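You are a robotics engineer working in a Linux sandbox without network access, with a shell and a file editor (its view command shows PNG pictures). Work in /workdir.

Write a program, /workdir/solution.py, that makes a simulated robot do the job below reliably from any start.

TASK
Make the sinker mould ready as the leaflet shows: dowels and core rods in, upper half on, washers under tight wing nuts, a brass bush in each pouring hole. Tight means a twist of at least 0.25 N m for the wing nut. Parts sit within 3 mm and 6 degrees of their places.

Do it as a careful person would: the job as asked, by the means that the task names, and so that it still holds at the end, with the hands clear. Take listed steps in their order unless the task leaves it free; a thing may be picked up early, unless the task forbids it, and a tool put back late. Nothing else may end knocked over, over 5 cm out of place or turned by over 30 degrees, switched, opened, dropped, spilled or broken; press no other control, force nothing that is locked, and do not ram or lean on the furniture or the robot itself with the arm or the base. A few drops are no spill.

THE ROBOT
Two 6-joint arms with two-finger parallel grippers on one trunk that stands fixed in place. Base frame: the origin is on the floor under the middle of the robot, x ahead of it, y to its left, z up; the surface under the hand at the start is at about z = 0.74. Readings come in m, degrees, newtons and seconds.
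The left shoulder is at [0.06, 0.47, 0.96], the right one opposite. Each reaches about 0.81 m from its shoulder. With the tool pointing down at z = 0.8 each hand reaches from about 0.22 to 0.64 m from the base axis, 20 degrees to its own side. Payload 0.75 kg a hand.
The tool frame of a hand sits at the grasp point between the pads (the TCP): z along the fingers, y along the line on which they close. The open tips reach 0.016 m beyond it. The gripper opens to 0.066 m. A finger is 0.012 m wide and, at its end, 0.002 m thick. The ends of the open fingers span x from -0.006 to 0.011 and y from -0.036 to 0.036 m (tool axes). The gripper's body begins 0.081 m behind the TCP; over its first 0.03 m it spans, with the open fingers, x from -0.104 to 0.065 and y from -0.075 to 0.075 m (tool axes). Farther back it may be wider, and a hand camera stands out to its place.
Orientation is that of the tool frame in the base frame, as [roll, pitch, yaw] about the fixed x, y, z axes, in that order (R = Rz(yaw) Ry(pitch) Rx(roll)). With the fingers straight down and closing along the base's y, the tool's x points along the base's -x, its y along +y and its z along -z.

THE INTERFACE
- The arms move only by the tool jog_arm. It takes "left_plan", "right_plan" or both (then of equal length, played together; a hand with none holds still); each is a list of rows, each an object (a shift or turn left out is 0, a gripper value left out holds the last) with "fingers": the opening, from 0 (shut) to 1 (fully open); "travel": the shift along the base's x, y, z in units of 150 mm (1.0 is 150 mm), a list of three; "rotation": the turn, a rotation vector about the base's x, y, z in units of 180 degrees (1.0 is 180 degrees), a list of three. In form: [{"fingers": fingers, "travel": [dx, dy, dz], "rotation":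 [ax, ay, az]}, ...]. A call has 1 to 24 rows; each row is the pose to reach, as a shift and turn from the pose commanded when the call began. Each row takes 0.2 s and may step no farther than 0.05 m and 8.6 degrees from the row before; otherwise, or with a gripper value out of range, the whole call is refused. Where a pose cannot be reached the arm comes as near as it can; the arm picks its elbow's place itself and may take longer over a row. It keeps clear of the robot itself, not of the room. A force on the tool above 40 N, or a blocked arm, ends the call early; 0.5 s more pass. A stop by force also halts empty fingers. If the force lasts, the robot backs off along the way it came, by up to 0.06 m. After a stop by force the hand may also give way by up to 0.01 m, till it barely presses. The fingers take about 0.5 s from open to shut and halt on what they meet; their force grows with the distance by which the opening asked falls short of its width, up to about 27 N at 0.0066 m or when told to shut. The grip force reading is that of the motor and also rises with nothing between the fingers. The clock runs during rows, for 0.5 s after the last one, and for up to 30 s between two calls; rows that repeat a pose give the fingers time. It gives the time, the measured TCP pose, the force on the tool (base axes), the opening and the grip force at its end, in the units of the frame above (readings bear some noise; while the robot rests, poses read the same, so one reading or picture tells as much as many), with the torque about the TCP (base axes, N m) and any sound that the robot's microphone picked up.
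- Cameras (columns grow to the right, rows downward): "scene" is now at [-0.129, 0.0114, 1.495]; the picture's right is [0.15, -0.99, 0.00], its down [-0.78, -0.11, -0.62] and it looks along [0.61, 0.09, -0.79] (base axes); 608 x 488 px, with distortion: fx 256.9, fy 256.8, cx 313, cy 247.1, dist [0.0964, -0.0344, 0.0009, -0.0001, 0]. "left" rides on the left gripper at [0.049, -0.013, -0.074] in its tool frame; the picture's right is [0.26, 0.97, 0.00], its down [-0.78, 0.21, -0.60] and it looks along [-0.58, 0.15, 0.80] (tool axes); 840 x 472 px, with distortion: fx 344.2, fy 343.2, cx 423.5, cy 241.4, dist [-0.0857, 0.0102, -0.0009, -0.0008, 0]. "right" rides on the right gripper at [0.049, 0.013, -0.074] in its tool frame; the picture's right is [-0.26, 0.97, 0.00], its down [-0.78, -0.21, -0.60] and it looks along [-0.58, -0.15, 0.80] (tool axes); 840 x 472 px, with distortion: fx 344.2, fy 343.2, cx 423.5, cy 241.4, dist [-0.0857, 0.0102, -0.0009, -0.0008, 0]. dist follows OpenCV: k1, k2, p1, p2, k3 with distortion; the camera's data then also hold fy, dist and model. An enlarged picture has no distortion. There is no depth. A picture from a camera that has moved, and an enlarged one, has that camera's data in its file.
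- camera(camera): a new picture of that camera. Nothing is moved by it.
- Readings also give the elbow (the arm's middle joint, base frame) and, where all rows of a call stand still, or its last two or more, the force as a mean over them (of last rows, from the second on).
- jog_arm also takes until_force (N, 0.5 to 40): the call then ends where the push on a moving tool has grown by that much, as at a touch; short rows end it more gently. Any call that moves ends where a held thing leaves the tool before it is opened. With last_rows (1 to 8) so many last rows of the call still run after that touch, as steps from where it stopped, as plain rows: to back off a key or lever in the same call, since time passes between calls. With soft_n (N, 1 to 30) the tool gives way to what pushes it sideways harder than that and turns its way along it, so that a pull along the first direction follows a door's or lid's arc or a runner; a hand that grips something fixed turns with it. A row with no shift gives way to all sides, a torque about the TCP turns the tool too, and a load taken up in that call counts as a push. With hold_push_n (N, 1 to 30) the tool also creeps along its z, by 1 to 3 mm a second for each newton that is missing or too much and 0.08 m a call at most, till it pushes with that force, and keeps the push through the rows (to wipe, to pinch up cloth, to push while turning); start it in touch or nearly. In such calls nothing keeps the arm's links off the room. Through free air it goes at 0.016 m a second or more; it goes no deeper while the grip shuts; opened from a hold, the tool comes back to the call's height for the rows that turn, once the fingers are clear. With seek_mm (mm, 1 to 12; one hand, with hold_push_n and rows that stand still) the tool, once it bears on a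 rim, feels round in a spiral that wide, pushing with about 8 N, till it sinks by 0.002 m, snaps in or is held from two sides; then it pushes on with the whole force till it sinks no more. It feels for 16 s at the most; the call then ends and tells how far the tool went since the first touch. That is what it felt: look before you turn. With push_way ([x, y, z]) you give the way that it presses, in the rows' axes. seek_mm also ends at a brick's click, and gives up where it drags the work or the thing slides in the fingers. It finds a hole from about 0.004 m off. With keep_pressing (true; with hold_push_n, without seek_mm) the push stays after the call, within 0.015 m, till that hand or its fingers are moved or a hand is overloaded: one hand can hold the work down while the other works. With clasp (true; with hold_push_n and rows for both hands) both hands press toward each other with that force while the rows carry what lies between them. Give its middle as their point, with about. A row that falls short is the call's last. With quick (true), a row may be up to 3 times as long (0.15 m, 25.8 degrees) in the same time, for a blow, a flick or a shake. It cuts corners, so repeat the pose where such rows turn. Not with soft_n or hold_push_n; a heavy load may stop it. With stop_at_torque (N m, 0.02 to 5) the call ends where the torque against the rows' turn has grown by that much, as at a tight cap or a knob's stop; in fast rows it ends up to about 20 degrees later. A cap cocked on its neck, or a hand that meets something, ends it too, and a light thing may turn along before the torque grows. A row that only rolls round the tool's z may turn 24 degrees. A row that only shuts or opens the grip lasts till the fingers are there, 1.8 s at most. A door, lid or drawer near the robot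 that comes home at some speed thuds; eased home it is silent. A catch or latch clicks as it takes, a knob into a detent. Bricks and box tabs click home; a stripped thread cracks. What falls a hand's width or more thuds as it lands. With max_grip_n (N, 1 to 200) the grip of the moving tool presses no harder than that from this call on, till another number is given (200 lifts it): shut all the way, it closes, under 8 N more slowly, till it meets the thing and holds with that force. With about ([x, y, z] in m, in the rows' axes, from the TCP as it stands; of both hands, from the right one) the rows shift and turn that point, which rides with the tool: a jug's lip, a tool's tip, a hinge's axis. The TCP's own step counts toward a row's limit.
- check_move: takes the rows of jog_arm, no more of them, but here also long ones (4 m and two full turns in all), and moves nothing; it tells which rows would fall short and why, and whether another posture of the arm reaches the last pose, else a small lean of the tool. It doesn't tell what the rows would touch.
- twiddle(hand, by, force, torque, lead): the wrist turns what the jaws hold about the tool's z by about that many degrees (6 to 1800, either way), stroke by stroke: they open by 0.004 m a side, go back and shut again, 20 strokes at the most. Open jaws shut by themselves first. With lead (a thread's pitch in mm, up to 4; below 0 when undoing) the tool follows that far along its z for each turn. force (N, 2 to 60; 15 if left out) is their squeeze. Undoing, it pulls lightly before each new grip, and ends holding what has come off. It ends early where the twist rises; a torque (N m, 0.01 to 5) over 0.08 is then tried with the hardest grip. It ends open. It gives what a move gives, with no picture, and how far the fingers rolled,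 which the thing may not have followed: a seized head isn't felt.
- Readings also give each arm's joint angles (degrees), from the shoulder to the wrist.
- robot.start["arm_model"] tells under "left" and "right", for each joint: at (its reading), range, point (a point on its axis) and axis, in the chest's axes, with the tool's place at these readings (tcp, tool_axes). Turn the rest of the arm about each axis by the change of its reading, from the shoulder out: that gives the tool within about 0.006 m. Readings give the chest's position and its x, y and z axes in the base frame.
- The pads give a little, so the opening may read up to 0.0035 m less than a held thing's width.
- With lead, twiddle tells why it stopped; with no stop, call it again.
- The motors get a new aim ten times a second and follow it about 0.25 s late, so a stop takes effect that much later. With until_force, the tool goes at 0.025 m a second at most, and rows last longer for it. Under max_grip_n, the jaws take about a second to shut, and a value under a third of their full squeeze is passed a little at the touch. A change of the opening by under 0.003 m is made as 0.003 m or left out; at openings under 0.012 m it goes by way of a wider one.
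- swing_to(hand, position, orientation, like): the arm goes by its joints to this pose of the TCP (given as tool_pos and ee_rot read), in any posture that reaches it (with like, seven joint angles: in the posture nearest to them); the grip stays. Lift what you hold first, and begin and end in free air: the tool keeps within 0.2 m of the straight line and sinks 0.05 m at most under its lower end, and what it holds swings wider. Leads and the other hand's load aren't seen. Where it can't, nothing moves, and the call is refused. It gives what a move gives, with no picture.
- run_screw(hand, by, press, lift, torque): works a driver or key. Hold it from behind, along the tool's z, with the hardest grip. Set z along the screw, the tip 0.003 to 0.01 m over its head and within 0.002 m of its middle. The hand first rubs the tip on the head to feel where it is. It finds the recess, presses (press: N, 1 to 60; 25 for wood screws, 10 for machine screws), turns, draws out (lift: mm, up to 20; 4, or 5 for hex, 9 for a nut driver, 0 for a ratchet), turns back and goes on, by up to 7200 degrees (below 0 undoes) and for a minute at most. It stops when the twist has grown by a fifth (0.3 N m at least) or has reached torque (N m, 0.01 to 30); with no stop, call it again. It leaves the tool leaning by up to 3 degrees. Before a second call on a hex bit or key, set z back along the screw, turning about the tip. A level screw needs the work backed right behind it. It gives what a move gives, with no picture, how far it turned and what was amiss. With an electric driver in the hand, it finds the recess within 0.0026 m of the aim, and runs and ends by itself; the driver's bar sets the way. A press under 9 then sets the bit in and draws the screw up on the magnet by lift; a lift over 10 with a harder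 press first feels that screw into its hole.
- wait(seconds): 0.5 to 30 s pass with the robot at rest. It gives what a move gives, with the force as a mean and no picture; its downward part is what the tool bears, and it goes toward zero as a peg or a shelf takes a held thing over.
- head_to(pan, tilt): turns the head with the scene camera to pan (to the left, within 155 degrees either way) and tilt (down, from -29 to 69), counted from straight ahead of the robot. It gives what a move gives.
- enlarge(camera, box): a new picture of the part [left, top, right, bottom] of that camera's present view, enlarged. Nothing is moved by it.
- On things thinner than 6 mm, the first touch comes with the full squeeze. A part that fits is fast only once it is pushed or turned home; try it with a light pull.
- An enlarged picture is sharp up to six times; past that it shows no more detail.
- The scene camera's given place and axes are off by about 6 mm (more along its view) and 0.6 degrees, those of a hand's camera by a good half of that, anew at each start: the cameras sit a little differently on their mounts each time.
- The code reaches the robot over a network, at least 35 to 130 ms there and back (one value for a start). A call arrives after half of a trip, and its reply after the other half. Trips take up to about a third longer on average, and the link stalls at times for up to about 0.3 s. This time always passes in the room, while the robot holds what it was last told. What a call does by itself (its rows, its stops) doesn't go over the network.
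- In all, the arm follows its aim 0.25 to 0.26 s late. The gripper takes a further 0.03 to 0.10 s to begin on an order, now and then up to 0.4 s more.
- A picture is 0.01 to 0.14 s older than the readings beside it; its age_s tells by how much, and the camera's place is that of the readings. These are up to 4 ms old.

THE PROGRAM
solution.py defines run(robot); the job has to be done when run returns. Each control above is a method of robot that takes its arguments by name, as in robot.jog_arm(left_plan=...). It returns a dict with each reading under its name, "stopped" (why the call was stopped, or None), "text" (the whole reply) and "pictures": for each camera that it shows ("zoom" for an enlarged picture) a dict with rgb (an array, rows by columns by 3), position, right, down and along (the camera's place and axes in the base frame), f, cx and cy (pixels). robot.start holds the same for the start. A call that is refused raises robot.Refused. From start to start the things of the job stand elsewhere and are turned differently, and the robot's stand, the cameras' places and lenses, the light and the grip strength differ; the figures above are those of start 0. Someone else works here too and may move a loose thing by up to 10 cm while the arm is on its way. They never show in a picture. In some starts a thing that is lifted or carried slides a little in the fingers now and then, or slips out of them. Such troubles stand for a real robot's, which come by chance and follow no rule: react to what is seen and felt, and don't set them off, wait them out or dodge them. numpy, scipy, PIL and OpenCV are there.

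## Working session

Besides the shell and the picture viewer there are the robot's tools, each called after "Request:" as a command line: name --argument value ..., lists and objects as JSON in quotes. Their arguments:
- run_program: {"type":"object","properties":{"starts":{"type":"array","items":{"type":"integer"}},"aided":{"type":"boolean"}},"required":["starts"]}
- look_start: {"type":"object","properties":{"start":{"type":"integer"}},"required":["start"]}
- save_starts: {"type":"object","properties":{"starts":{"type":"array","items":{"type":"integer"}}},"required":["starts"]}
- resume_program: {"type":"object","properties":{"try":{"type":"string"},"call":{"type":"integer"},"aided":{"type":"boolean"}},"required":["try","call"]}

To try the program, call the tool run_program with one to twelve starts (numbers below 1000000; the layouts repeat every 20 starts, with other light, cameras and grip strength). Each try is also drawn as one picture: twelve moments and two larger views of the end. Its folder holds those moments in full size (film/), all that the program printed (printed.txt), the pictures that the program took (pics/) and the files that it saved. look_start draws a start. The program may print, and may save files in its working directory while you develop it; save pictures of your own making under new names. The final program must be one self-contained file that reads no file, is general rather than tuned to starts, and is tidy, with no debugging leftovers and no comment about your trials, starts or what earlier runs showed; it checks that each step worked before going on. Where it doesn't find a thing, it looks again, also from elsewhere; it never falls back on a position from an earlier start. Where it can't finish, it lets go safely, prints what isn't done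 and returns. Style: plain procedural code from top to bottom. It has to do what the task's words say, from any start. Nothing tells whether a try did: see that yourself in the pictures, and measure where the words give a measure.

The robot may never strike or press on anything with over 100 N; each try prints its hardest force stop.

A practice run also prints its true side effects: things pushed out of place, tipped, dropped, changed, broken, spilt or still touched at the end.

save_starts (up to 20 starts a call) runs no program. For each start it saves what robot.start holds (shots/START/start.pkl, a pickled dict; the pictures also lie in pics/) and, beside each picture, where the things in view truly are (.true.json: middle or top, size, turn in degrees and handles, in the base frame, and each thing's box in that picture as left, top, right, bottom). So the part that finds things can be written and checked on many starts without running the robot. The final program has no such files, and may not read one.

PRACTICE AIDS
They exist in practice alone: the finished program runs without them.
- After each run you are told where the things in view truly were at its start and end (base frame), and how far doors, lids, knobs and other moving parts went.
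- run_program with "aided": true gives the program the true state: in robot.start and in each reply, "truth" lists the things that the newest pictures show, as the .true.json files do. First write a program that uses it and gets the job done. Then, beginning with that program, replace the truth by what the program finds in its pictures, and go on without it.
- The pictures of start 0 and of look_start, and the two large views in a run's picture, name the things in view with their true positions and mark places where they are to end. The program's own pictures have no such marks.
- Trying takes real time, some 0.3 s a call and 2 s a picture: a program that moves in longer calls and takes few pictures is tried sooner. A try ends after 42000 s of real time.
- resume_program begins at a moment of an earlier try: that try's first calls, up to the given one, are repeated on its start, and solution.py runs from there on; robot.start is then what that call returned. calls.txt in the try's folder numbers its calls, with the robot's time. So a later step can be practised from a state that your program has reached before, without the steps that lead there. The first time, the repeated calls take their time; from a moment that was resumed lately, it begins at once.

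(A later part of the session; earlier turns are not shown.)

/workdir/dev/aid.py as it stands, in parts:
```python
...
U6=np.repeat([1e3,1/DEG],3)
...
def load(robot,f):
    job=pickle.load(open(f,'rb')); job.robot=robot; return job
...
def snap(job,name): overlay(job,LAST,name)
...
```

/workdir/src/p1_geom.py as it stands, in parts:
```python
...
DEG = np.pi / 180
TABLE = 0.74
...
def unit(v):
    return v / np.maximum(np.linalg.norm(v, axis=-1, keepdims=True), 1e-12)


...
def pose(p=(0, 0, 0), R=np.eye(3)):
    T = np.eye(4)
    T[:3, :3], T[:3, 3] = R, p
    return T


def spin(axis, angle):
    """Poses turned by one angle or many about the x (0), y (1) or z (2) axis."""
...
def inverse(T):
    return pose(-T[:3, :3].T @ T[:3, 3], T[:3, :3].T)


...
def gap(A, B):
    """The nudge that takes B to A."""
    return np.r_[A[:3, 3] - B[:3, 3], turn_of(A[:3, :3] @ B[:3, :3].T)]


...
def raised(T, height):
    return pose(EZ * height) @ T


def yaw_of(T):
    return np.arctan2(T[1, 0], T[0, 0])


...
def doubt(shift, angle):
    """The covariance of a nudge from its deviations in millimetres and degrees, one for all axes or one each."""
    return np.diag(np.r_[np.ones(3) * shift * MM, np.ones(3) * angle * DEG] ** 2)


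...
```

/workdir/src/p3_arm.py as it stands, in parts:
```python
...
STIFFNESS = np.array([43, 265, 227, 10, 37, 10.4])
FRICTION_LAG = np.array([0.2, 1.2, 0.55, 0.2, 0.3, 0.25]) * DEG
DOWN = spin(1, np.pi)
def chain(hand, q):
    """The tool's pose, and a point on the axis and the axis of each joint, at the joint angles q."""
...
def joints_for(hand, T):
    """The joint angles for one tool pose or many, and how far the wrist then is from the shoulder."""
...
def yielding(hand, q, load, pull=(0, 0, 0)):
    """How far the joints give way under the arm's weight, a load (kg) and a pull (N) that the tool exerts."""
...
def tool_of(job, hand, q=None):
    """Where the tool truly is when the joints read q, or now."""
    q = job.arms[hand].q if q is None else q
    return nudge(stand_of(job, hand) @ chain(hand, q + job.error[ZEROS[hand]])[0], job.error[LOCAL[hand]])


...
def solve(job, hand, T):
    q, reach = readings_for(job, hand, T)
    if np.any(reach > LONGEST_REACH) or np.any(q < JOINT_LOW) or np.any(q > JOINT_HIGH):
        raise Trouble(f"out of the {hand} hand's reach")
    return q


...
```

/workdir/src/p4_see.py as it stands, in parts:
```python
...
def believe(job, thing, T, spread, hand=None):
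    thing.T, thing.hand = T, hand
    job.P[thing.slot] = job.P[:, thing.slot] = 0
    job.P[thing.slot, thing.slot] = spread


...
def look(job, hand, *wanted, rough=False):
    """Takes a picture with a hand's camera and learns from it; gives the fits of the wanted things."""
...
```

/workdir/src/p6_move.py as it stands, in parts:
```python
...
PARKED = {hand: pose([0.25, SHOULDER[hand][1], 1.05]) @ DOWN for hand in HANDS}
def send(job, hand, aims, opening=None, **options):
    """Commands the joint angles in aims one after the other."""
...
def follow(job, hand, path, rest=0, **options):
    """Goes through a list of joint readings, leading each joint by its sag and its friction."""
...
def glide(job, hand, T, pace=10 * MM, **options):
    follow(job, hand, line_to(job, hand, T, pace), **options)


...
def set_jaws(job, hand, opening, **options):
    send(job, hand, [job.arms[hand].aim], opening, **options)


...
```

```bash
cd /workdir; cat src/p4_see.py; cat dev/aid.py dev/e1.py dev/logwrap.py dev/mk.sh dev/util.py
```

```text
# ---------------------------------------------------------------- edges in pictures

def camera_pose(picture):
    axes = Rotation.from_matrix(np.c_[picture["right"], picture["down"], picture["along"]]).as_matrix()
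    return pose(picture["position"], axes)


def contrast(slope, level):
    """How strong a change of colour is; a change of brightness alone, as at a shadow, counts less."""
    change = slope / (level + 20)
    bright = change.mean(-1, keepdims=True)
    return np.sqrt(bright[..., 0] ** 2 + 4 * ((change - bright) ** 2).sum(-1))


def make_view(picture, camera):
    """An enlarged picture, which has no distortion, made ready for fitting."""
    image = picture["rgb"].astype(np.float32)
    view = SimpleNamespace(camera=camera, read=camera_pose(picture), f=picture["f"], edges=None,
                           centre=np.array([picture["cx"], picture["cy"]]), size=np.array(image.shape[1::-1]),
                           smooth=cv2.GaussianBlur(image, (0, 0), 0.9), level=cv2.GaussianBlur(image, (0, 0), 5))
    few = view.smooth[::4]
    view.grain = 2 * np.median(contrast((few[:, 2:] - few[:, :-2]) / 2, view.level[::4, 1:-1]))
    return view


def project(view, points):
    """The pixels and depths of points."""
    local = apply(inverse(view.T), points)
    depth = local[..., 2:]
    return local[..., :2] / np.maximum(depth, 0.005) * view.f + view.centre, depth[..., 0]


def within(view, pixels, border):
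    return (pixels > border).all(-1) & (pixels < view.size - 1 - border).all(-1)


def pixel_slopes(view, points, origin):
    """How the pixels of points change with a nudge of their body about origin."""
    x, y, z = apply(inverse(view.T), points).T
    shift = np.stack([np.c_[1 / z, 0 * z, -x / z ** 2], np.c_[0 * z, 1 / z, -y / z ** 2]], 1) * view.f @ view.T[:3, :3].T
    return np.concatenate([shift, np.cross((points - origin)[:, None], shift)], 2)


def hidden_by(form, T, points, eye, margin):
    """Which points a form at T, grown by margin, hides from the eye."""
    back = inverse(T)
    points, eye = apply(back, points), apply(back, eye)
    rays = eye - points
    ways = unit(rays)

    def passing(middle, radius):
        to = middle - eye
        return np.flatnonzero(to @ to - (ways @ to) ** 2 < (radius + 2 * abs(margin)) ** 2)

    hidden = np.zeros(len(points), bool)
    for solid in form.solids if len(passing(form.middle, form.radius)) else ():
        near = passing(solid["middle"], solid["radius"])
        room = solid["offsets"] + margin - points[near] @ solid["normals"].T
        speed = rays[near] @ solid["normals"].T
        t = room / np.where(np.abs(speed) < 1e-9, 1e-9, speed)
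        hidden[near] |= np.where(speed <= -1e-9, t, 0).max(1, initial=0) < np.where(speed > -1e-9, t, 1).min(1, initial=1)
    return hidden


def in_sight(view, points, blockers):
    pixels, depth = project(view, points)
    keep = (depth > 0.015) & within(view, pixels, 4)
    for form, T, margin in blockers:
        if keep.any():
            keep[keep] = ~hidden_by(form, T, points[keep], view.T[:3, 3], margin)
    return keep


def outline(view, form, T, blockers):
    """The edge points of a form that a view shows: their trust, places, pixels and normals in the picture."""
    way = unit(apply(inverse(T), view.T[:3, 3]) - form.point)
    a, b = (form.n1 * way).sum(1), (form.n2 * way).sum(1)
    index = np.flatnonzero((a * b < 0) | (form.sharp & (np.maximum(a, b) > 0.12)))
    index = index[in_sight(view, apply(T, form.point[index]), [(form, T, -0.2 * MM)] + blockers)]
    points = apply(T, form.point[index])
    pixels = project(view, points)[0]
    along = project(view, points + 0.1 * MM * form.tangent[index] @ T[:3, :3].T)[0] - pixels
    return form.trust[index], points, pixels, unit(along[:, ::-1] * [1, -1])


def sample(image, pixels):
    pixels = pixels.astype(np.float32)
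    return cv2.remap(image, pixels[..., 0], pixels[..., 1], cv2.INTER_LINEAR, borderMode=cv2.BORDER_REPLICATE)


def nearest_edges(view, pixels, normals, blur):
    """For each pixel, how far along its normal the picture has an edge within about blur, and how surely (0 to 1)."""
    reach = int(3 * blur + 1)
    line = pixels[:, None] + np.arange(-reach - 2, reach + 3)[None, :, None] * normals[:, None]
    side = 1.5 * normals[:, None, ::-1] * [1, -1]
    colour = sum(sample(view.smooth, line + k * side) for k in (-1, 0, 1)) / 3
    strength = contrast((colour[:, 2:] - colour[:, :-2]) / 2, sample(view.level, pixels[:, None]))
    left, here, right = strength[:, :-2], strength[:, 1:-1], strength[:, 2:]
    peak = (here > left) & (here >= right)
    offset = np.arange(-reach, reach + 1) + 0.5 * (left - right) / np.minimum(left - 2 * here + right, -1e-9) * peak
    above = np.maximum(here - view.grain, 0)
    weight = peak * above / (above + 0.03) * np.exp(-offset ** 2 / (2 * blur ** 2))
    total = weight.sum(1)
    return (weight * offset).sum(1) / (total + 1e-9), total / (total + 0.15)


def edge_maps(view, blur):
    """For eight directions of the normal, how near each pixel of the halved picture is to such an edge."""
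    if view.edges is None:
        small, level = cv2.pyrDown(view.smooth), cv2.pyrDown(view.level)
        du, dv = cv2.Sobel(small, -1, 1, 0) / 8, cv2.Sobel(small, -1, 0, 1) / 8
        s = np.stack([contrast(np.cos(a) * du + np.sin(a) * dv, level) for a in np.arange(8) * np.pi / 8], -1)
        above = np.maximum(s - s.mean(-1, keepdims=True) - 0.5 * view.grain, 0)
        view.edges = {0: (above / (above + 0.015)).astype(np.float32)}
    level = max(1, int(round(2 * np.log2(blur))))
    if level not in view.edges:
        view.edges[level] = np.dstack([cv2.GaussianBlur(view.edges[0][..., k:k + 4], (0, 0), 2 ** (level / 2 - 1))
                                       for k in (0, 4)])
    return view.edges[level]


def edge_score(maps, pixels, normals, trust):
    way = np.round(np.arctan2(normals[..., 1], normals[..., 0]) / (np.pi / 8)).astype(int) % 8
    at = np.clip(np.round(pixels / 2).astype(int), 0, np.array(maps.shape[1::-1]) - 1)
    return maps[at[..., 1], at[..., 0], way] @ trust / trust.sum()


def search(view, trust, pixels, normals, slopes, spread):
    """The nudge, drawn from the covariance spread, that lays an outline best on the picture's edges."""
    dice = np.random.default_rng(0)
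    pick = dice.permutation(len(pixels))[:300]
    trust, pixels, normals = trust[pick], pixels[pick].astype(np.float32), normals[pick]
    root = np.linalg.cholesky(spread + 1e-14 * np.eye(6))
    moves = (slopes[pick] @ root).astype(np.float32)
    scale = np.sqrt((moves ** 2).sum((1, 2)).mean())
    count = int(np.clip(80 * scale, 500, 3000))
    tries, width = dice.normal(size=(count, 6)) * dice.uniform(0.2, 1.3, (count, 1)), 1.0
    while True:
        moved = pixels + np.tensordot(tries.astype(np.float32), moves, (1, 2))
        score = edge_score(edge_maps(view, max(1.5, 0.25 * width * scale)), moved, normals, trust)
        best = tries[np.argsort(-score * (1 - 0.004 * (tries ** 2).sum(1)))[:count // 100 + 10]]
        if width * scale < 2.5:
            return root @ best[0]
        width *= 0.6
        tries = np.vstack([best, np.repeat(best, 30, 0) + 0.5 * width * dice.normal(size=(30 * len(best), 6))])


def fit(view, form, T, spread, blockers, d=None):
    """Lays a form, believed at T with the covariance spread, on a view, beginning at the nudge d if one is given.

    Gives the nudge, what the edges tell of it as an information matrix and vector, the share of the outline
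    that lies on edges and the outline's weight; or None where too little of the form is in sight.
    """
    trust, points, pixels, normals = outline(view, form, T if d is None else nudge(T, d), blockers)
    if trust.sum() < 10:
        return None
    if d is None:
        slopes = pixel_slopes(view, points, T[:3, 3])
        across = np.einsum("ni,nij->nj", normals, slopes)
        vague = np.sqrt(((across @ spread) * across).sum(1).mean()) > 1.8
        d = search(view, trust, pixels, normals, slopes, spread) if vague else np.zeros(6)
    for blur in (2.6, 2, 1.5, 1.2, 1.2):
        placed = nudge(T, d)
        trust, points, pixels, normals = outline(view, form, placed, blockers)
        if trust.sum() < 8:
            return None
        offset, sure = nearest_edges(view, pixels, normals, blur)
        across = np.einsum("ni,nij->nj", normals, pixel_slopes(view, points, placed[:3, 3]))
        weighed = across.T * trust * sure / (2 * blur ** 2)
        H = weighed @ across
        g = weighed @ offset + H @ d
        d = spread @ np.linalg.solve(np.eye(6) + H @ spread, g)
    return SimpleNamespace(d=d, H=H, g=g, support=trust @ sure / trust.sum(), weight=trust.sum(), T=nudge(T, d))


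# ---------------------------------------------------------------- the filter

def place_of(job, thing):
    """A thing's pose on the bench; one that is held is kept in the axes of its tool."""
    return tool_of(job, thing.hand) @ thing.T if thing.hand else thing.T


def believe(job, thing, T, spread, hand=None):
    thing.T, thing.hand = T, hand
    job.P[thing.slot] = job.P[:, thing.slot] = 0
    job.P[thing.slot, thing.slot] = spread


def known(job, *kinds):
    return [thing for thing in job.things if thing.T is not None and (not kinds or thing.kind in kinds)]


def fingers_of(job, hand):
    half = job.arms[hand].opening / 2
    return [SimpleNamespace(kind=kind, T=pose(side * half * EY), hand=hand, slot=None)
            for kind, side in (("finger -", -1), ("finger +", 1))]


def aim_view(job, view):
    """Sets a view's pose to where its camera truly is."""
    if view.camera == "scene":
        view.T = nudge(view.read, job.error[SCENE])
    else:
        view.T = tool_of(job, view.camera) @ nudge(job.arms[view.camera].mount, job.error[MOUNT[view.camera]])


def relative_sway(job, view, thing):
    """How errors of the state nudge a thing against the camera of a view."""
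    point = place_of(job, thing)[:3, 3]
    M = tool_sway(job, thing.hand, point) if thing.hand else np.zeros((6, len(job.P)))
    if thing.slot:
        M[:, thing.slot] = both(tool_of(job, thing.hand)[:3, :3]) if thing.hand else np.eye(6)
    if view.camera == "scene":
        M[:, SCENE] = -lever(view.T[:3, 3], point)
    else:
        M -= tool_sway(job, view.camera, point)
        M[:, MOUNT[view.camera]] = -lever(view.T[:3, 3], point) @ both(tool_of(job, view.camera)[:3, :3])
    return M


def learn(job, M, spread, H, g):
    """Takes in information (H, g) about the nudge M @ state, whose covariance before it was spread."""
    gain = job.P @ M.T @ np.linalg.inv(np.eye(6) + H @ spread)
    change = gain @ g
    job.P -= gain @ H @ M @ job.P
    job.P = (job.P + job.P.T) / 2
    job.error += change[:FIRST_THING]
    for thing in known(job):
        thing.T = nudge(thing.T, change[thing.slot])


def blockers_for(job, view, thing):
    fingers = fingers_of(job, view.camera) if view.camera in HANDS else []
    return [(FORMS[other.kind], place_of(job, other), (-0.2 if other.kind in FITTINGS + ("upper",) else 0.7) * MM)
            for other in known(job) + fingers if other is not thing and (other.slot or other.kind != thing.kind)]


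def model_doubt(view, thing, T):
    """What a wire model's own faults and a blurred outline leave open, however many edges agree."""
    radius = FORMS[thing.kind].radius
    ray = T[:3, 3] - view.T[:3, 3]
    spread = doubt(0.12, 0.15 / (radius / MM) / DEG)
    spread[:3, :3] += np.outer(ray, ray) * (0.22 * MM / radius) ** 2
    return spread


def sight(job, view, thing, d=None):
    """Fits a thing in a view, and learns from it if the picture bears the fit out."""
    aim_view(job, view)
    T, M = place_of(job, thing), relative_sway(job, view, thing)
    spread = M @ job.P @ M.T + model_doubt(view, thing, T)
    blockers = blockers_for(job, view, thing)
    found = fit(view, FORMS[thing.kind], T, spread, blockers, d)
    if found:
        found.good = borne_out(job, view, thing.kind, found, blockers)
        if found.good:
            learn(job, M, spread, found.H, found.g)
    return found


def rough_shift(job, view, anchor):
    """The nudge of the anchor by which all that is well known falls on the edges of a badly aimed view."""
    aim_view(job, view)
    sure = [thing for thing in known(job) if not thing.hand]
    lines = [outline(view, FORMS[thing.kind], thing.T, blockers_for(job, view, thing)) for thing in sure]
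    trust, points, pixels, normals = (np.concatenate(column) for column in zip(*lines))
    M = relative_sway(job, view, anchor)
    return search(view, trust, pixels, normals, pixel_slopes(view, points, anchor.T[:3, 3]), M @ job.P @ M.T)


def borne_out(job, view, kind, found, blockers):
    return found.support > 0.42


def hand_view(job, hand):
    picture = job.robot.enlarge(camera=hand, box=[120, 0, 720, 337])["pictures"]["zoom"]
    view = make_view(picture, hand)
    note_posture(job, hand, view.read @ inverse(job.arms[hand].mount))
    return view


def look(job, hand, *wanted, rough=False):
    """Takes a picture with a hand's camera and learns from it; gives the fits of the wanted things."""
    view = hand_view(job, hand)
    if job.arms[hand].held is None:
        for finger in fingers_of(job, hand):
            sight(job, view, finger)
    aim_view(job, view)
    things = [thing for thing in known(job) if thing.hand in (None, hand) and thing not in wanted]
    weights = [outline(view, FORMS[thing.kind], place_of(job, thing), [])[0].sum() for thing in things]
    for rank, i in enumerate(np.argsort(weights)[::-1][:7]):
        if weights[i] > 30:
            sight(job, view, things[i], rough_shift(job, view, things[i]) if rough and not rank else None)
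    return [sight(job, view, thing) for thing in wanted]


# ---- practice helpers
np.set_printoptions(precision=2,suppress=True,linewidth=200)
import pickle,time
U6=np.repeat([1e3,1/DEG],3)
NAMES={'sinker mould base':'base','core rod':'rod','brass sprue bush':'bush','upper mould half':'upper','steel dowel':'dowel','thick washer':'washer'}
def from_truth(job,truth):
    for t in truth:
        k=NAMES.get(t['name'])
        if not k or t['tilt']>1: continue
        T=pose(t['centre'])@spin(2,t['yaw']*DEG)
        if k=='base': T[2,3]=TABLE
        if k=='rod': T=T@spin(0,-np.pi/2)
        th=[x for x in job.things if x.kind==k and x.T is None][0]
        believe(job,th,T,doubt(np.array([.5,.5,.01 if k=='base' else .4]),np.array([.01,.01,.5]) if k=='base' else .5))
    T=max(known(job,'washer'),key=lambda b:b.T[1,3]).T; c=apply(T,[.09,.065,0]);c[2]=TABLE
    believe(job,job.things[1],pose(c,T[:3,:3]),doubt(np.array([1,1,.01]),np.array([.01,.01,.7])))
    T=[b for b in known(job,'bush') if abs(b.T[2,3]-.765)<.0006][0].T
    c=apply(T,[round((T[1,3]-c[1]-.59)/.046)*.046,-.065,0]);c[2]=TABLE
    believe(job,job.things[2],pose(c,T[:3,:3]),doubt(np.array([2,2,.01]),np.array([.01,.01,1])))
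def ori(p,yaw=0,tilt=0): return pose(p)@spin(2,yaw*DEG)@spin(1,tilt*DEG)@DOWN
def save(job,name):
    r=job.robot; job.robot=None; pickle.dump(job,open(name+'.pkl','wb')); job.robot=r
    print('SAVED',name,'call',getattr(r,'_n',None))
def load(robot,f):
    job=pickle.load(open(f,'rb')); job.robot=robot; return job
def overlay(job,view,name):
    aim_view(job,view); im=(255*(view.smooth/255)**.7).astype(np.uint8)
    for th in known(job)+(fingers_of(job,view.camera) if view.camera!='scene' else []):
        for u,v in outline(view,FORMS[th.kind],place_of(job,th),blockers_for(job,view,th))[2]: cv2.circle(im,(int(u*16),int(v*16)),8,(255,0,255),-1,cv2.LINE_AA,4)
    cv2.imwrite(name+'.jpg',im[...,::-1])
_hv=hand_view
def hand_view(job,hand):
    global LAST
    LAST=_hv(job,hand); return LAST
def snap(job,name): overlay(job,LAST,name)
def calib(job):
    for h in HANDS: swing(job,h,joints_for(h,PARKED[h])[0])
    for h in HANDS:
        s=1 if h=='left' else -1; B=job.base.T[:3,3]
        for i,(p,yaw,tilt) in enumerate([((.36,.13,.90),-s*140,0),((.40,.1,.90),-s*70,-20),((.42,.3,.88),-s*20,-30),((.42,.35,.88),s*50,15),((.40,.2,.88),s*100,0)]):
            follow(job,h,[solve(job,h,ori([p[0],s*p[1],p[2]],yaw,tilt))])
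            e0=tool_of(job,h); t=time.process_time(); look(job,h,rough=i<3); print(h,gap(tool_of(job,h),e0)*U6,round(time.process_time()-t,1)); snap(job,f'cal_{h}{i}')
        print(job.error[ZEROS[h]]/DEG,job.error[STAND[h]]*U6,job.error[MOUNT[h]]*U6)
        follow(job,h,[joints_for(h,PARKED[h])[0]])
def run(robot):
    job=new_job(robot); from_truth(job,robot.start['truth']); calib(job); save(job,'cal')
    rng=np.random.default_rng(0); h='left'; E=[]
    while len(E)<10:
        T=ori([rng.uniform(.3,.45),rng.uniform(0,.3),.85],rng.uniform(-180,180),rng.uniform(-20,20))
        try: q=solve(job,h,raised(T,.045)); solve(job,h,T)
        except Trouble: continue
        if q[4]<.4 or abs(q[5])>2.5: continue
        follow(job,h,[q]); e=[]
        glide(job,h,raised(T,.012),pace=.008); e.append(gap(tool_of(job,h),raised(T,.012))[:3])
        for z in (.008,.004,.004,.004,0):
            creep(job,h,raised(T,z)); e.append(gap(tool_of(job,h),raised(T,z))[:3])
        E.append(e); print((np.array(e)*1e3).round(1).tolist()); glide(job,h,raised(T,.045),pace=.02)
    print(np.sqrt((np.array(E)**2).mean(0))*1e3)
    robot.head_to(pan=0,tilt=52)
    follow(job,h,[solve(job,h,ori([.33,.1,.92],90,0))]); follow(job,'right',[solve(job,'right',ori([.33,-.2,.92],0,0))])
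    robot.camera(camera='scene'); robot.enlarge(camera='scene',box=[200,130,440,320])

class _Logged:
    def __init__(s, robot):
        s._r = robot; s.start = robot.start; s.Refused = robot.Refused; s._log = []; s._n = 0
        s._add('start', {}, robot.start)
    def _add(s, n, k, r):
        d = {a: b for a, b in r.items() if a != 'pictures'}
        d['pictures'] = {c: {a: b for a, b in p.items() if a != 'rgb'} for c, p in r.get('pictures', {}).items()}
        s._log.append((n, k, d))
    def note(s, **k): s._log.append(('note', k, {}))
    def __getattr__(s, n):
        def f(**k):
            r = getattr(s._r, n)(**k); s._n += 1; s._add(n, k, r); return r
        return f
_run = run
def run(robot):
    import pickle, sys, traceback, contextlib
    w = _Logged(robot)
    with open('out.txt', 'w', buffering=1) as f, contextlib.redirect_stdout(f):
        try: _run(w)
        except Exception: traceback.print_exc(file=f)
        finally: pickle.dump(w._log, open('log.pkl', 'wb'))
cd /workdir; cat src/p[1-9]_*.py dev/aid.py dev/$1.py dev/logwrap.py > solution.py; python3 -c "import solution"
import numpy as np, json, cv2, glob
from PIL import Image
def load(f):
    p=json.load(open(f.replace('.png','.json')))
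    for k in ('position','right','down','along','dist'):
        if k in p: p[k]=np.array(p[k],float)
    p['rgb']=np.array(Image.open(f).convert('RGB')); return p
def proj(p,X):
    R=np.array([p['right'],p['down'],p['along']]); c=(np.atleast_2d(X)-p['position'])@R.T
    x=c[:,:2]/c[:,2:]
    if 'dist' in p:
        r2=(x**2).sum(1,keepdims=True); d=p['dist']; x=x*(1+d[0]*r2+d[1]*r2**2)
    return x*[p['f'],p.get('fy',p['f'])]+[p['cx'],p['cy']]
def ortho(pics,x0,x1,y0,y1,res,z):
    xs=np.arange(x1,x0,-res); ys=np.arange(y1,y0,-res)
    X,Y=np.meshgrid(xs,ys,indexing='ij'); P=np.c_[X.ravel(),Y.ravel(),np.full(X.size,z)]
    out=np.zeros(X.shape+(3,),np.uint8)
    for p in pics:
        uv=proj(p,P).reshape(X.shape+(2,)).astype(np.float32)
        h,w=p['rgb'].shape[:2]
        ok=(uv[...,0]>1)&(uv[...,0]<w-2)&(uv[...,1]>1)&(uv[...,1]<h-2)
        out[ok]=cv2.remap(p['rgb'],uv[...,0],uv[...,1],cv2.INTER_LINEAR)[ok]
    return out
def montage(ims,n,f='/workdir/m.png'):
    h=max(i.shape[0] for i in ims); w=max(i.shape[1] for i in ims)
    W=np.zeros((h*((len(ims)+n-1)//n),w*n,3),np.uint8)
    for k,i in enumerate(ims): W[(k//n)*h:(k//n)*h+i.shape[0],(k%n)*w:(k%n)*w+i.shape[1]]=i
    Image.fromarray(W).save(f)
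import pickle,os
def session(d):
    """list of (call name, kwargs, reply, picture or None, last readings)"""
    L=pickle.load(open(d+'/log.pkl','rb')); fs=sorted(f for f in glob.glob(d+'/pics/*.png') if not os.path.basename(f).startswith('000'))
    fs.sort(key=lambda f:int(os.path.basename(f).split('_')[0]))
    out=[];last=L[0][2];k=0
    for n,kw,r in L[1:]:
        if 'left_tool_pos' in r: last=r
        if n in('camera','enlarge'):
            p=dict(list(r['pictures'].values())[0]); p['file']=fs[k]; k+=1; p['cam']=kw['camera']; p['read']=last; p['zoom']=n=='enlarge'; out.append(p)
    return out,L
def rgb(p):
    if 'rgb' not in p: p['rgb']=np.array(Image.open(p['file']).convert('RGB'))
    return p['rgb']
def rect(p,c,yaw,z,hx,hy,res=0.0003,grid=0.02):
    a=np.radians(yaw); u=np.arange(-hx,hx,res); v=np.arange(hy,-hy,-res); U,V=np.meshgrid(u,v)
    P=np.c_[(c[0]+U*np.cos(a)-V*np.sin(a)).ravel(),(c[1]+U*np.sin(a)+V*np.cos(a)).ravel(),np.full(U.size,z)]
    uv=proj(p,P).reshape(U.shape+(2,)).astype(np.float32)
    im=cv2.remap(rgb(p),uv[...,0],uv[...,1],cv2.INTER_CUBIC)
    im=(255*(im/255.)**0.7).astype(np.uint8)
    for x in np.arange(-10,11)*grid:
        for y in np.arange(-10,11)*grid:
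            cv2.circle(im,(int(round((x+hx)/res)),int(round((hy-y)/res))),3 if x==y==0 else 1,(0,255,255),-1)
    return im
def best(P,X):
    return min(P,key=lambda p:np.abs((proj(p,X)[0]-[304,243])/[304,243]).max())
```

View /workdir/runs/011_start0/pics/137_zoom.png

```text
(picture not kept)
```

View /workdir/start0/pics/000_scene.png

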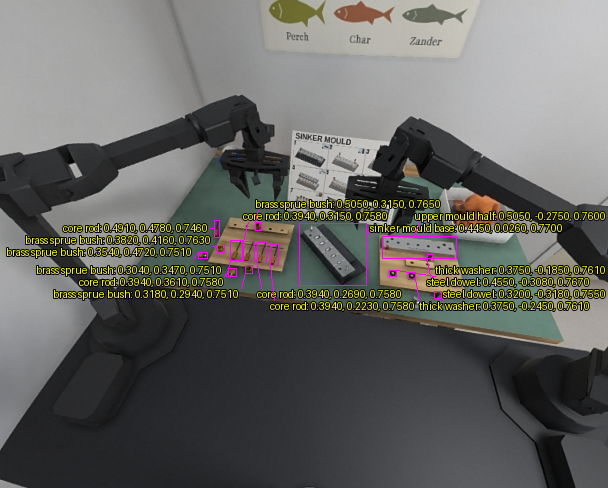

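```bash
cd /workdir; python3 - <<'E'
import json,glob
for s in range(20):
    f=glob.glob(f'shots/{s}/**/*scene*.true.json',recursive=True)
    t=json.load(open(f[0])); t=t if isinstance(t,list) else t['things']
    b=[x for x in t if 'base' in x['name']][0]; u=[x for x in t if 'upper' in x['name']]
    print(s,b['centre'],b['yaw'],'| up',[(x['centre'],x['yaw'],x['tilt']) for x in u])
print(t[0]); print(t[1])
E
```

```text
0 [0.445, 0.026, 0.77] 43.0 | up [([0.505, -0.275, 0.76], -90.0, 0)]
1 [0.5, 0.012, 0.77] -12.0 | up [([0.562, -0.24, 0.76], -80.0, 0)]
2 [0.462, 0.137, 0.77] 39.0 | up [([0.555, -0.175, 0.76], -90.0, 0)]
3 [0.529, 0.058, 0.77] -90.0 | up [([0.605, -0.225, 0.76], -90.0, 0)]
4 [0.52, -0.041, 0.77] 16.0 | up [([0.604, -0.338, 0.76], -93.0, 0)]
5 [0.567, 0.062, 0.77] 97.0 | up [([0.601, -0.261, 0.76], 98.0, 0)]
6 [0.483, 0.085, 0.77] 17.0 | up [([0.555, -0.225, 0.76], -90.0, 0)]
7 [0.508, 0.013, 0.77] 12.0 | up [([0.555, -0.225, 0.76], -90.0, 0)]
8 [0.384, -0.027, 0.77] -130.0 | up [([0.505, -0.325, 0.76], -90.0, 0)]
9 [0.431, 0.075, 0.77] 160.0 | up [([0.505, -0.225, 0.76], -90.0, 0)]
10 [0.442, -0.041, 0.77] 161.0 | up [([0.56, -0.314, 0.76], -91.0, 0)]
11 [0.527, -0.035, 0.77] -88.0 | up [([0.555, -0.325, 0.76], -90.0, 0)]
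12 [0.449, -0.074, 0.77] -10.0 | up [([0.561, -0.326, 0.76], -90.0, 0)]
13 [0.488, -0.031, 0.77] -35.0 | up [([0.555, -0.325, 0.76], -90.0, 0)]
14 [0.463, -0.018, 0.77] 86.0 | up [([0.555, -0.325, 0.76], -90.0, 0)]
15 [0.398, 0.07, 0.77] 95.0 | up [([0.501, -0.226, 0.76], -87.0, 0)]
16 [0.531, 0.017, 0.77] -68.0 | up [([0.609, -0.284, 0.76], -90.0, 0)]
17 [0.453, -0.012, 0.77] 147.0 | up [([0.505, -0.275, 0.76], -90.0, 0)]
18 [0.439, -0.023, 0.77] -143.0 | up [([0.307, -0.422, 0.755], -83.0, 16)]
19 [0.44, -0.01, 0.77] 164.0 | up [([0.531, -0.392, 0.76], 91.0, 0)]
{'name': 'sinker mould base', 'centre': [0.44, -0.01, 0.77], 'size': [0.26, 0.11, 0.06], 'yaw': 164.0, 'tilt': 0, 'foot_top_z': [0.74, 0.8], 'box': [284, 249, 332, 316]}
{'name': 'core rod', 'centre': [0.425, 0.384, 0.758], 'size': [0.013, 0.088, 0.013], 'yaw': -46.0, 'tilt': 0, 'foot_top_z': [0.752, 0.765], 'box': [186, 279, 202, 296]}
```

```bash
cd /workdir; cat > dev/e2.py <<'E'
def compliance(hand,q):
    T,points,axes=chain(hand,q); J=np.cross(axes,T[:3,3]-points).T
    return J/STIFFNESS@J.T
def drag(job,hand,end,goal,lift=8):
    arm=job.arms[hand]; B=job.base.T
    best=None
    for yaw in (0,180):
        for tilt in (0,10,-10,20,-20):
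            T=B@pose([end*.103,.018,.015])@spin(2,yaw*DEG)@spin(1,tilt*DEG)@DOWN@pose([-.003,0,-.0167])
            try: q=solve(job,hand,raised(T,.06)); solve(job,hand,T)
            except Trouble: continue
            c=abs(tilt)+abs(q[5])*5
            if best is None or c<best[0]: best=(c,T,q)
    _,T,q=best
    follow(job,hand,[solve(job,hand,raised(T,.1)),q],opening=.066); look(job,hand,job.base); 
    T=job.base.T@inverse(B)@T
    glide(job,hand,T); set_jaws(job,hand,0); print('grip',arm.opening,gap(tool_of(job,hand),T)*U6)
    T0=tool_of(job,hand); rel=inverse(T0)@job.base.T; F=np.zeros(2); c=job.base.T[:2,3].copy()
    for i in range(30):
        T=tool_of(job,hand); e=goal-T[:2,3]; d=np.linalg.norm(e)
        if d<.006: break
        e*=min(1,.012/d)
        if i==0: F=8*unit(e)
        yaw=yaw_of(T@rel)-yaw_of(T0@rel)
        D=pose(np.r_[T[:2,3]+e,T0[2,3]])@spin(2,yaw)@pose(R=T0[:3,:3])
        q=solve(job,hand,D); way=np.sign(q-arm.q); way[3:]=0
        aim=q+yielding(hand,q,0,np.r_[F,lift])+way*FRICTION_LAG
        send(job,hand,[(aim+arm.aim)/2,aim,aim])
        N=tool_of(job,hand); short=e-(N[:2,3]-T[:2,3])
        print(i,'F',F,'moved',(N[:3,3]-T[:3,3])*1e3,'rot',gap(N,T0)[3:]/DEG,'read',arm.force,round(arm.opening*1e3,1))
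        F=F+0.8*np.linalg.solve(compliance(hand,q)[:2,:2],short); F*=min(1,28/np.linalg.norm(F))
    for k in range(2): send(job,hand,[arm.q+yielding(hand,arm.q,0)]*2)
    T=tool_of(job,hand); N=T@rel
    believe(job,job.base,pose([*N[:2,3],TABLE])@spin(2,yaw_of(N)),doubt(np.array([8,8,.01]),np.array([.01,.01,4])))
    set_jaws(job,hand,.066); glide(job,hand,raised(T,.06),pace=.02)
    print('pred',job.base.T[:3,3],yaw_of(job.base.T)/DEG); f=look(job,hand,job.base)[0]; print('seen',job.base.T[:3,3]*1e3,yaw_of(job.base.T)/DEG,f.support); snap(job,'drag'+hand)
    follow(job,hand,[joints_for(hand,PARKED[hand])[0]])
def run(robot):
    job=load(robot,'/workdir/runs/011_start0/cal.pkl')
    drag(job,'left',1,np.array([.43,.115]))
    drag(job,'right',-1,np.array([.31,-.10]))
    drag(job,'left',1,np.array([.32,.11]))
E
bash dev/mk.sh e2; sed -n 20,28p runs/011_start0/calls.txt | cut -c1-150
```

```text
20 36.1 s jog_arm
21 36.1 s enlarge
22 38.4 s jog_arm
23 38.4 s enlarge
24 41.9 s jog_arm
25 46.5 s jog_arm
26 47.5 s jog_arm
27 49.3 s jog_arm
28 50.2 s jog_arm
```

Request:
resume_program --try "011_start0" --call 24 --aided true

```text
start 0: the program ran to its end; ended at 127 s after 59 calls; force stops 0; side effects: none; picture: runs/012_start0/film.png
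truly, at the start (base frame, m): sinker mould base middle [0.445, 0.026, 0.77], turned 43.0 degrees; core rod middle [0.491, 0.478, 0.746], turned 18.0 degrees; brass sprue bush middle [0.304, 0.347, 0.751], turned -91.0 degrees; core rod middle [0.394, 0.361, 0.758], turned -90.0 degrees; brass sprue bush middle [0.354, 0.472, 0.751], turned -179.0 degrees; core rod middle [0.394, 0.315, 0.758], turned -90.0 degrees; brass sprue bush middle [0.505, 0.315, 0.765], turned -90.0 degrees; core rod middle [0.394, 0.269, 0.758], turned -90.0 degrees; brass sprue bush middle [0.382, 0.416, 0.763], turned -97.0 degrees; core rod middle [0.394, 0.223, 0.758], turned -90.0 degrees; brass sprue bush middle [0.318, 0.294, 0.751], turned -61.0 degrees; upper mould half middle [0.505, -0.275, 0.76], turned -90.0 degrees; steel dowel middle [0.32, -0.318, 0.755], turned 95.0 degrees; thick washer middle [0.375, -0.185, 0.761], turned -90.0 degrees; steel dowel middle [0.455, -0.308, 0.767], turned 59.0 degrees; thick washer middle [0.375, -0.245, 0.761], turned -90.0 degrees
truly, at the end (base frame, m): sinker mould base middle [0.322, 0.005, 0.77], turned 83.0 degrees; core rod middle [0.491, 0.478, 0.746], turned 18.0 degrees; brass sprue bush middle [0.304, 0.347, 0.751], turned -91.0 degrees; core rod middle [0.394, 0.361, 0.758], turned -90.0 degrees; brass sprue bush middle [0.354, 0.472, 0.751], turned -179.0 degrees; core rod middle [0.394, 0.315, 0.758], turned -90.0 degrees; brass sprue bush middle [0.505, 0.315, 0.765], turned -90.0 degrees; core rod middle [0.394, 0.269, 0.758], turned -90.0 degrees; brass sprue bush middle [0.382, 0.416, 0.763], turned -97.0 degrees; core rod middle [0.394, 0.223, 0.758], turned -90.0 degrees; brass sprue bush middle [0.318, 0.294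, 0.751], turned -61.0 degrees; upper mould half middle [0.505, -0.279, 0.76], turned -88.0 degrees; steel dowel middle [0.32, -0.318, 0.755], turned 95.0 degrees; thick washer middle [0.373, -0.193, 0.761], turned -88.0 degrees; steel dowel middle [0.456, -0.314, 0.767], turned 61.0 degrees; thick washer middle [0.375, -0.253, 0.761], turned -88.0 degrees
```

```bash
cd /workdir; cat runs/012_start0/out.txt | cut -c1-170
```

```text
grip 0.0519 [ 1.2   1.97 -0.05  0.13 -0.09 -0.17]
0 F [-8.    0.19] moved [-22.61  -5.9    0.47] rot [-0.94  2.72  2.  ] read [25.8 -0.6 -7.8] 52.5
1 F [-5.75 -0.53] moved [-22.2   -6.87   0.89] rot [-1.37  2.35  4.72] read [28.7 -7.6 -5.2] 51.9
2 F [-4.23 -0.51] moved [-14.17   1.18   0.81] rot [-1.2   1.54  7.56] read [ 25.7  -7.6 -10.7] 51.9
3 F [-3.97 -0.26] moved [-12.18   2.95   0.95] rot [-1.19  1.25 10.1 ] read [ 26.   -8.4 -10.3] 51.9
4 F [-4.03  0.21] moved [-11.48   3.77   0.14] rot [-0.96  1.04 12.76] read [ 22.4  -9.7 -11.4] 51.9
5 F [-4.05  0.89] moved [-3.79  1.28  0.3 ] rot [-0.72  1.19 13.65] read [ 18.4 -11.  -11.4] 51.9
6 F [-3.73  1.46] moved [-0.1   0.19  0.11] rot [-0.65  1.13 13.75] read [ 8.8 -4.8  1.4] 51.9
7 F [-3.34  1.97] moved [ 0.1  -0.12 -0.09] rot [-0.65  0.99 13.75] read [ 12.6 -12.8   4.4] 51.9
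8 F [-3.    2.53] moved [ 0.   -0.01  0.01] rot [-0.57  0.92 13.75] read [  6.8 -12.2   1.1] 51.9
9 F [-2.67  3.09] moved [-0.1  -0.03  0.03] rot [-0.42  0.65 13.75] read [  3.  -11.   -0.2] 51.9
10 F [-2.31  3.64] moved [ 0.1  0.  -0. ] rot [-0.42  0.65 13.75] read [  4.7 -16.2   0.4] 51.9
11 F [-1.99  4.21] moved [ 0.01 -0.02  0.01] rot [-0.28  0.51 13.76] read [  0.8 -16.9  -0.4] 51.9
12 F [-1.66  4.79] moved [ 0.  0. -0.] rot [-0.27  0.51 13.66] read [  1.7 -22.1   0. ] 51.9
13 F [-1.34  5.36] moved [0.11 0.38 0.02] rot [-0.05  0.31 13.66] read [  1.5 -24.1   1.1] 51.9
14 F [-0.98  5.86] moved [ 2.96  5.39 -0.48] rot [ 0.9  -0.13 13.57] read [ -7.2 -16.8   0.6] 51.9
pred [0.38 0.02 0.74] 56.237753004719565
seen [389.51  25.63 740.  ] 56.221363493647665 0.7451331819879392
grip 0.0519 [-0.09 -0.16 -0.63  0.13  0.17 -0.46]
0 F [-1.29 -7.89] moved [  5.13 -21.96  -0.08] rot [-2.01 -0.57  2.09] read [  5.9  23.5 -14. ] 52.8
1 F [-1.12 -5.57] moved [  0.67 -16.6    1.9 ] rot [-1.18 -0.52  3.68] read [ 10.1  23.8 -11.9] 52.5
2 F [-1.42 -4.58] moved [-2.99 -9.65  1.63] rot [-0.41 -0.66  4.8 ] read [ 13.   26.7 -13.4] 52.2
3 F [-2.43 -4.99] moved [-6.53 -6.45  0.63] rot [-0.67 -0.33  5.29] read [ 16.4  23.4 -13. ] 51.9
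pred [ 0.38 -0.02  0.74] 61.45780397616576
seen [385.22 -11.35 740.  ] 61.65849135704798 0.7350476714346724
grip 0.0519 [ 0.69  0.23  0.54 -0.18  0.05  0.09]
0 F [-7.75  1.98] moved [-22.31   0.42  -0.16] rot [0.07 2.63 2.72] read [21.7 -3.4 -4.8] 52.8
1 F [-5.47  0.75] moved [-18.98  -0.28  -0.08] rot [-0.37  1.99  5.66] read [22.4 -7.7 -5.3] 52.5
2 F [-4.32  0.61] moved [-18.17   0.84   0.11] rot [-0.36  1.48  8.42] read [18.8 -9.2 -6.3] 53.1
3 F [-3.29  0.61] moved [-15.77   1.58  -0.02] rot [-0.46  1.16 11.08] read [ 16.6 -12.8  -8.2] 53.1
4 F [-2.77  1.18] moved [-12.95   3.81   0.27] rot [-0.32  0.75 13.15] read [ 15.7 -16.4  -6.7] 53.4
5 F [-2.49  1.95] moved [-10.34   5.77   0.94] rot [-0.52  0.51 14.82] read [ 13.8 -18.2  -7.5] 53.4
6 F [-2.14  2.77] moved [-3.67  7.57  0.99] rot [-0.45  0.49 15.9 ] read [ 11.4 -22.2 -12.6] 53.4
7 F [-1.8   3.52] moved [0.11 0.5  0.1 ] rot [-0.37  0.45 16.1 ] read [  2.1 -16.6   0.1] 53.1
8 F [-1.51  4.37] moved [0.21 0.1  0.2 ] rot [-0.28  0.41 16.5 ] read [ -4.2 -14.3  -2.5] 53.1
9 F [-1.26  5.23] moved [0.72 1.28 0.01] rot [ 0.04  0.18 17.11] read [ -4.8 -15.5  -1. ] 52.8
pred [0.31 0.   0.74] 78.76219012459485
seen [321.79   5.39 740.  ] 82.75251608734436 0.7966751580783057
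```

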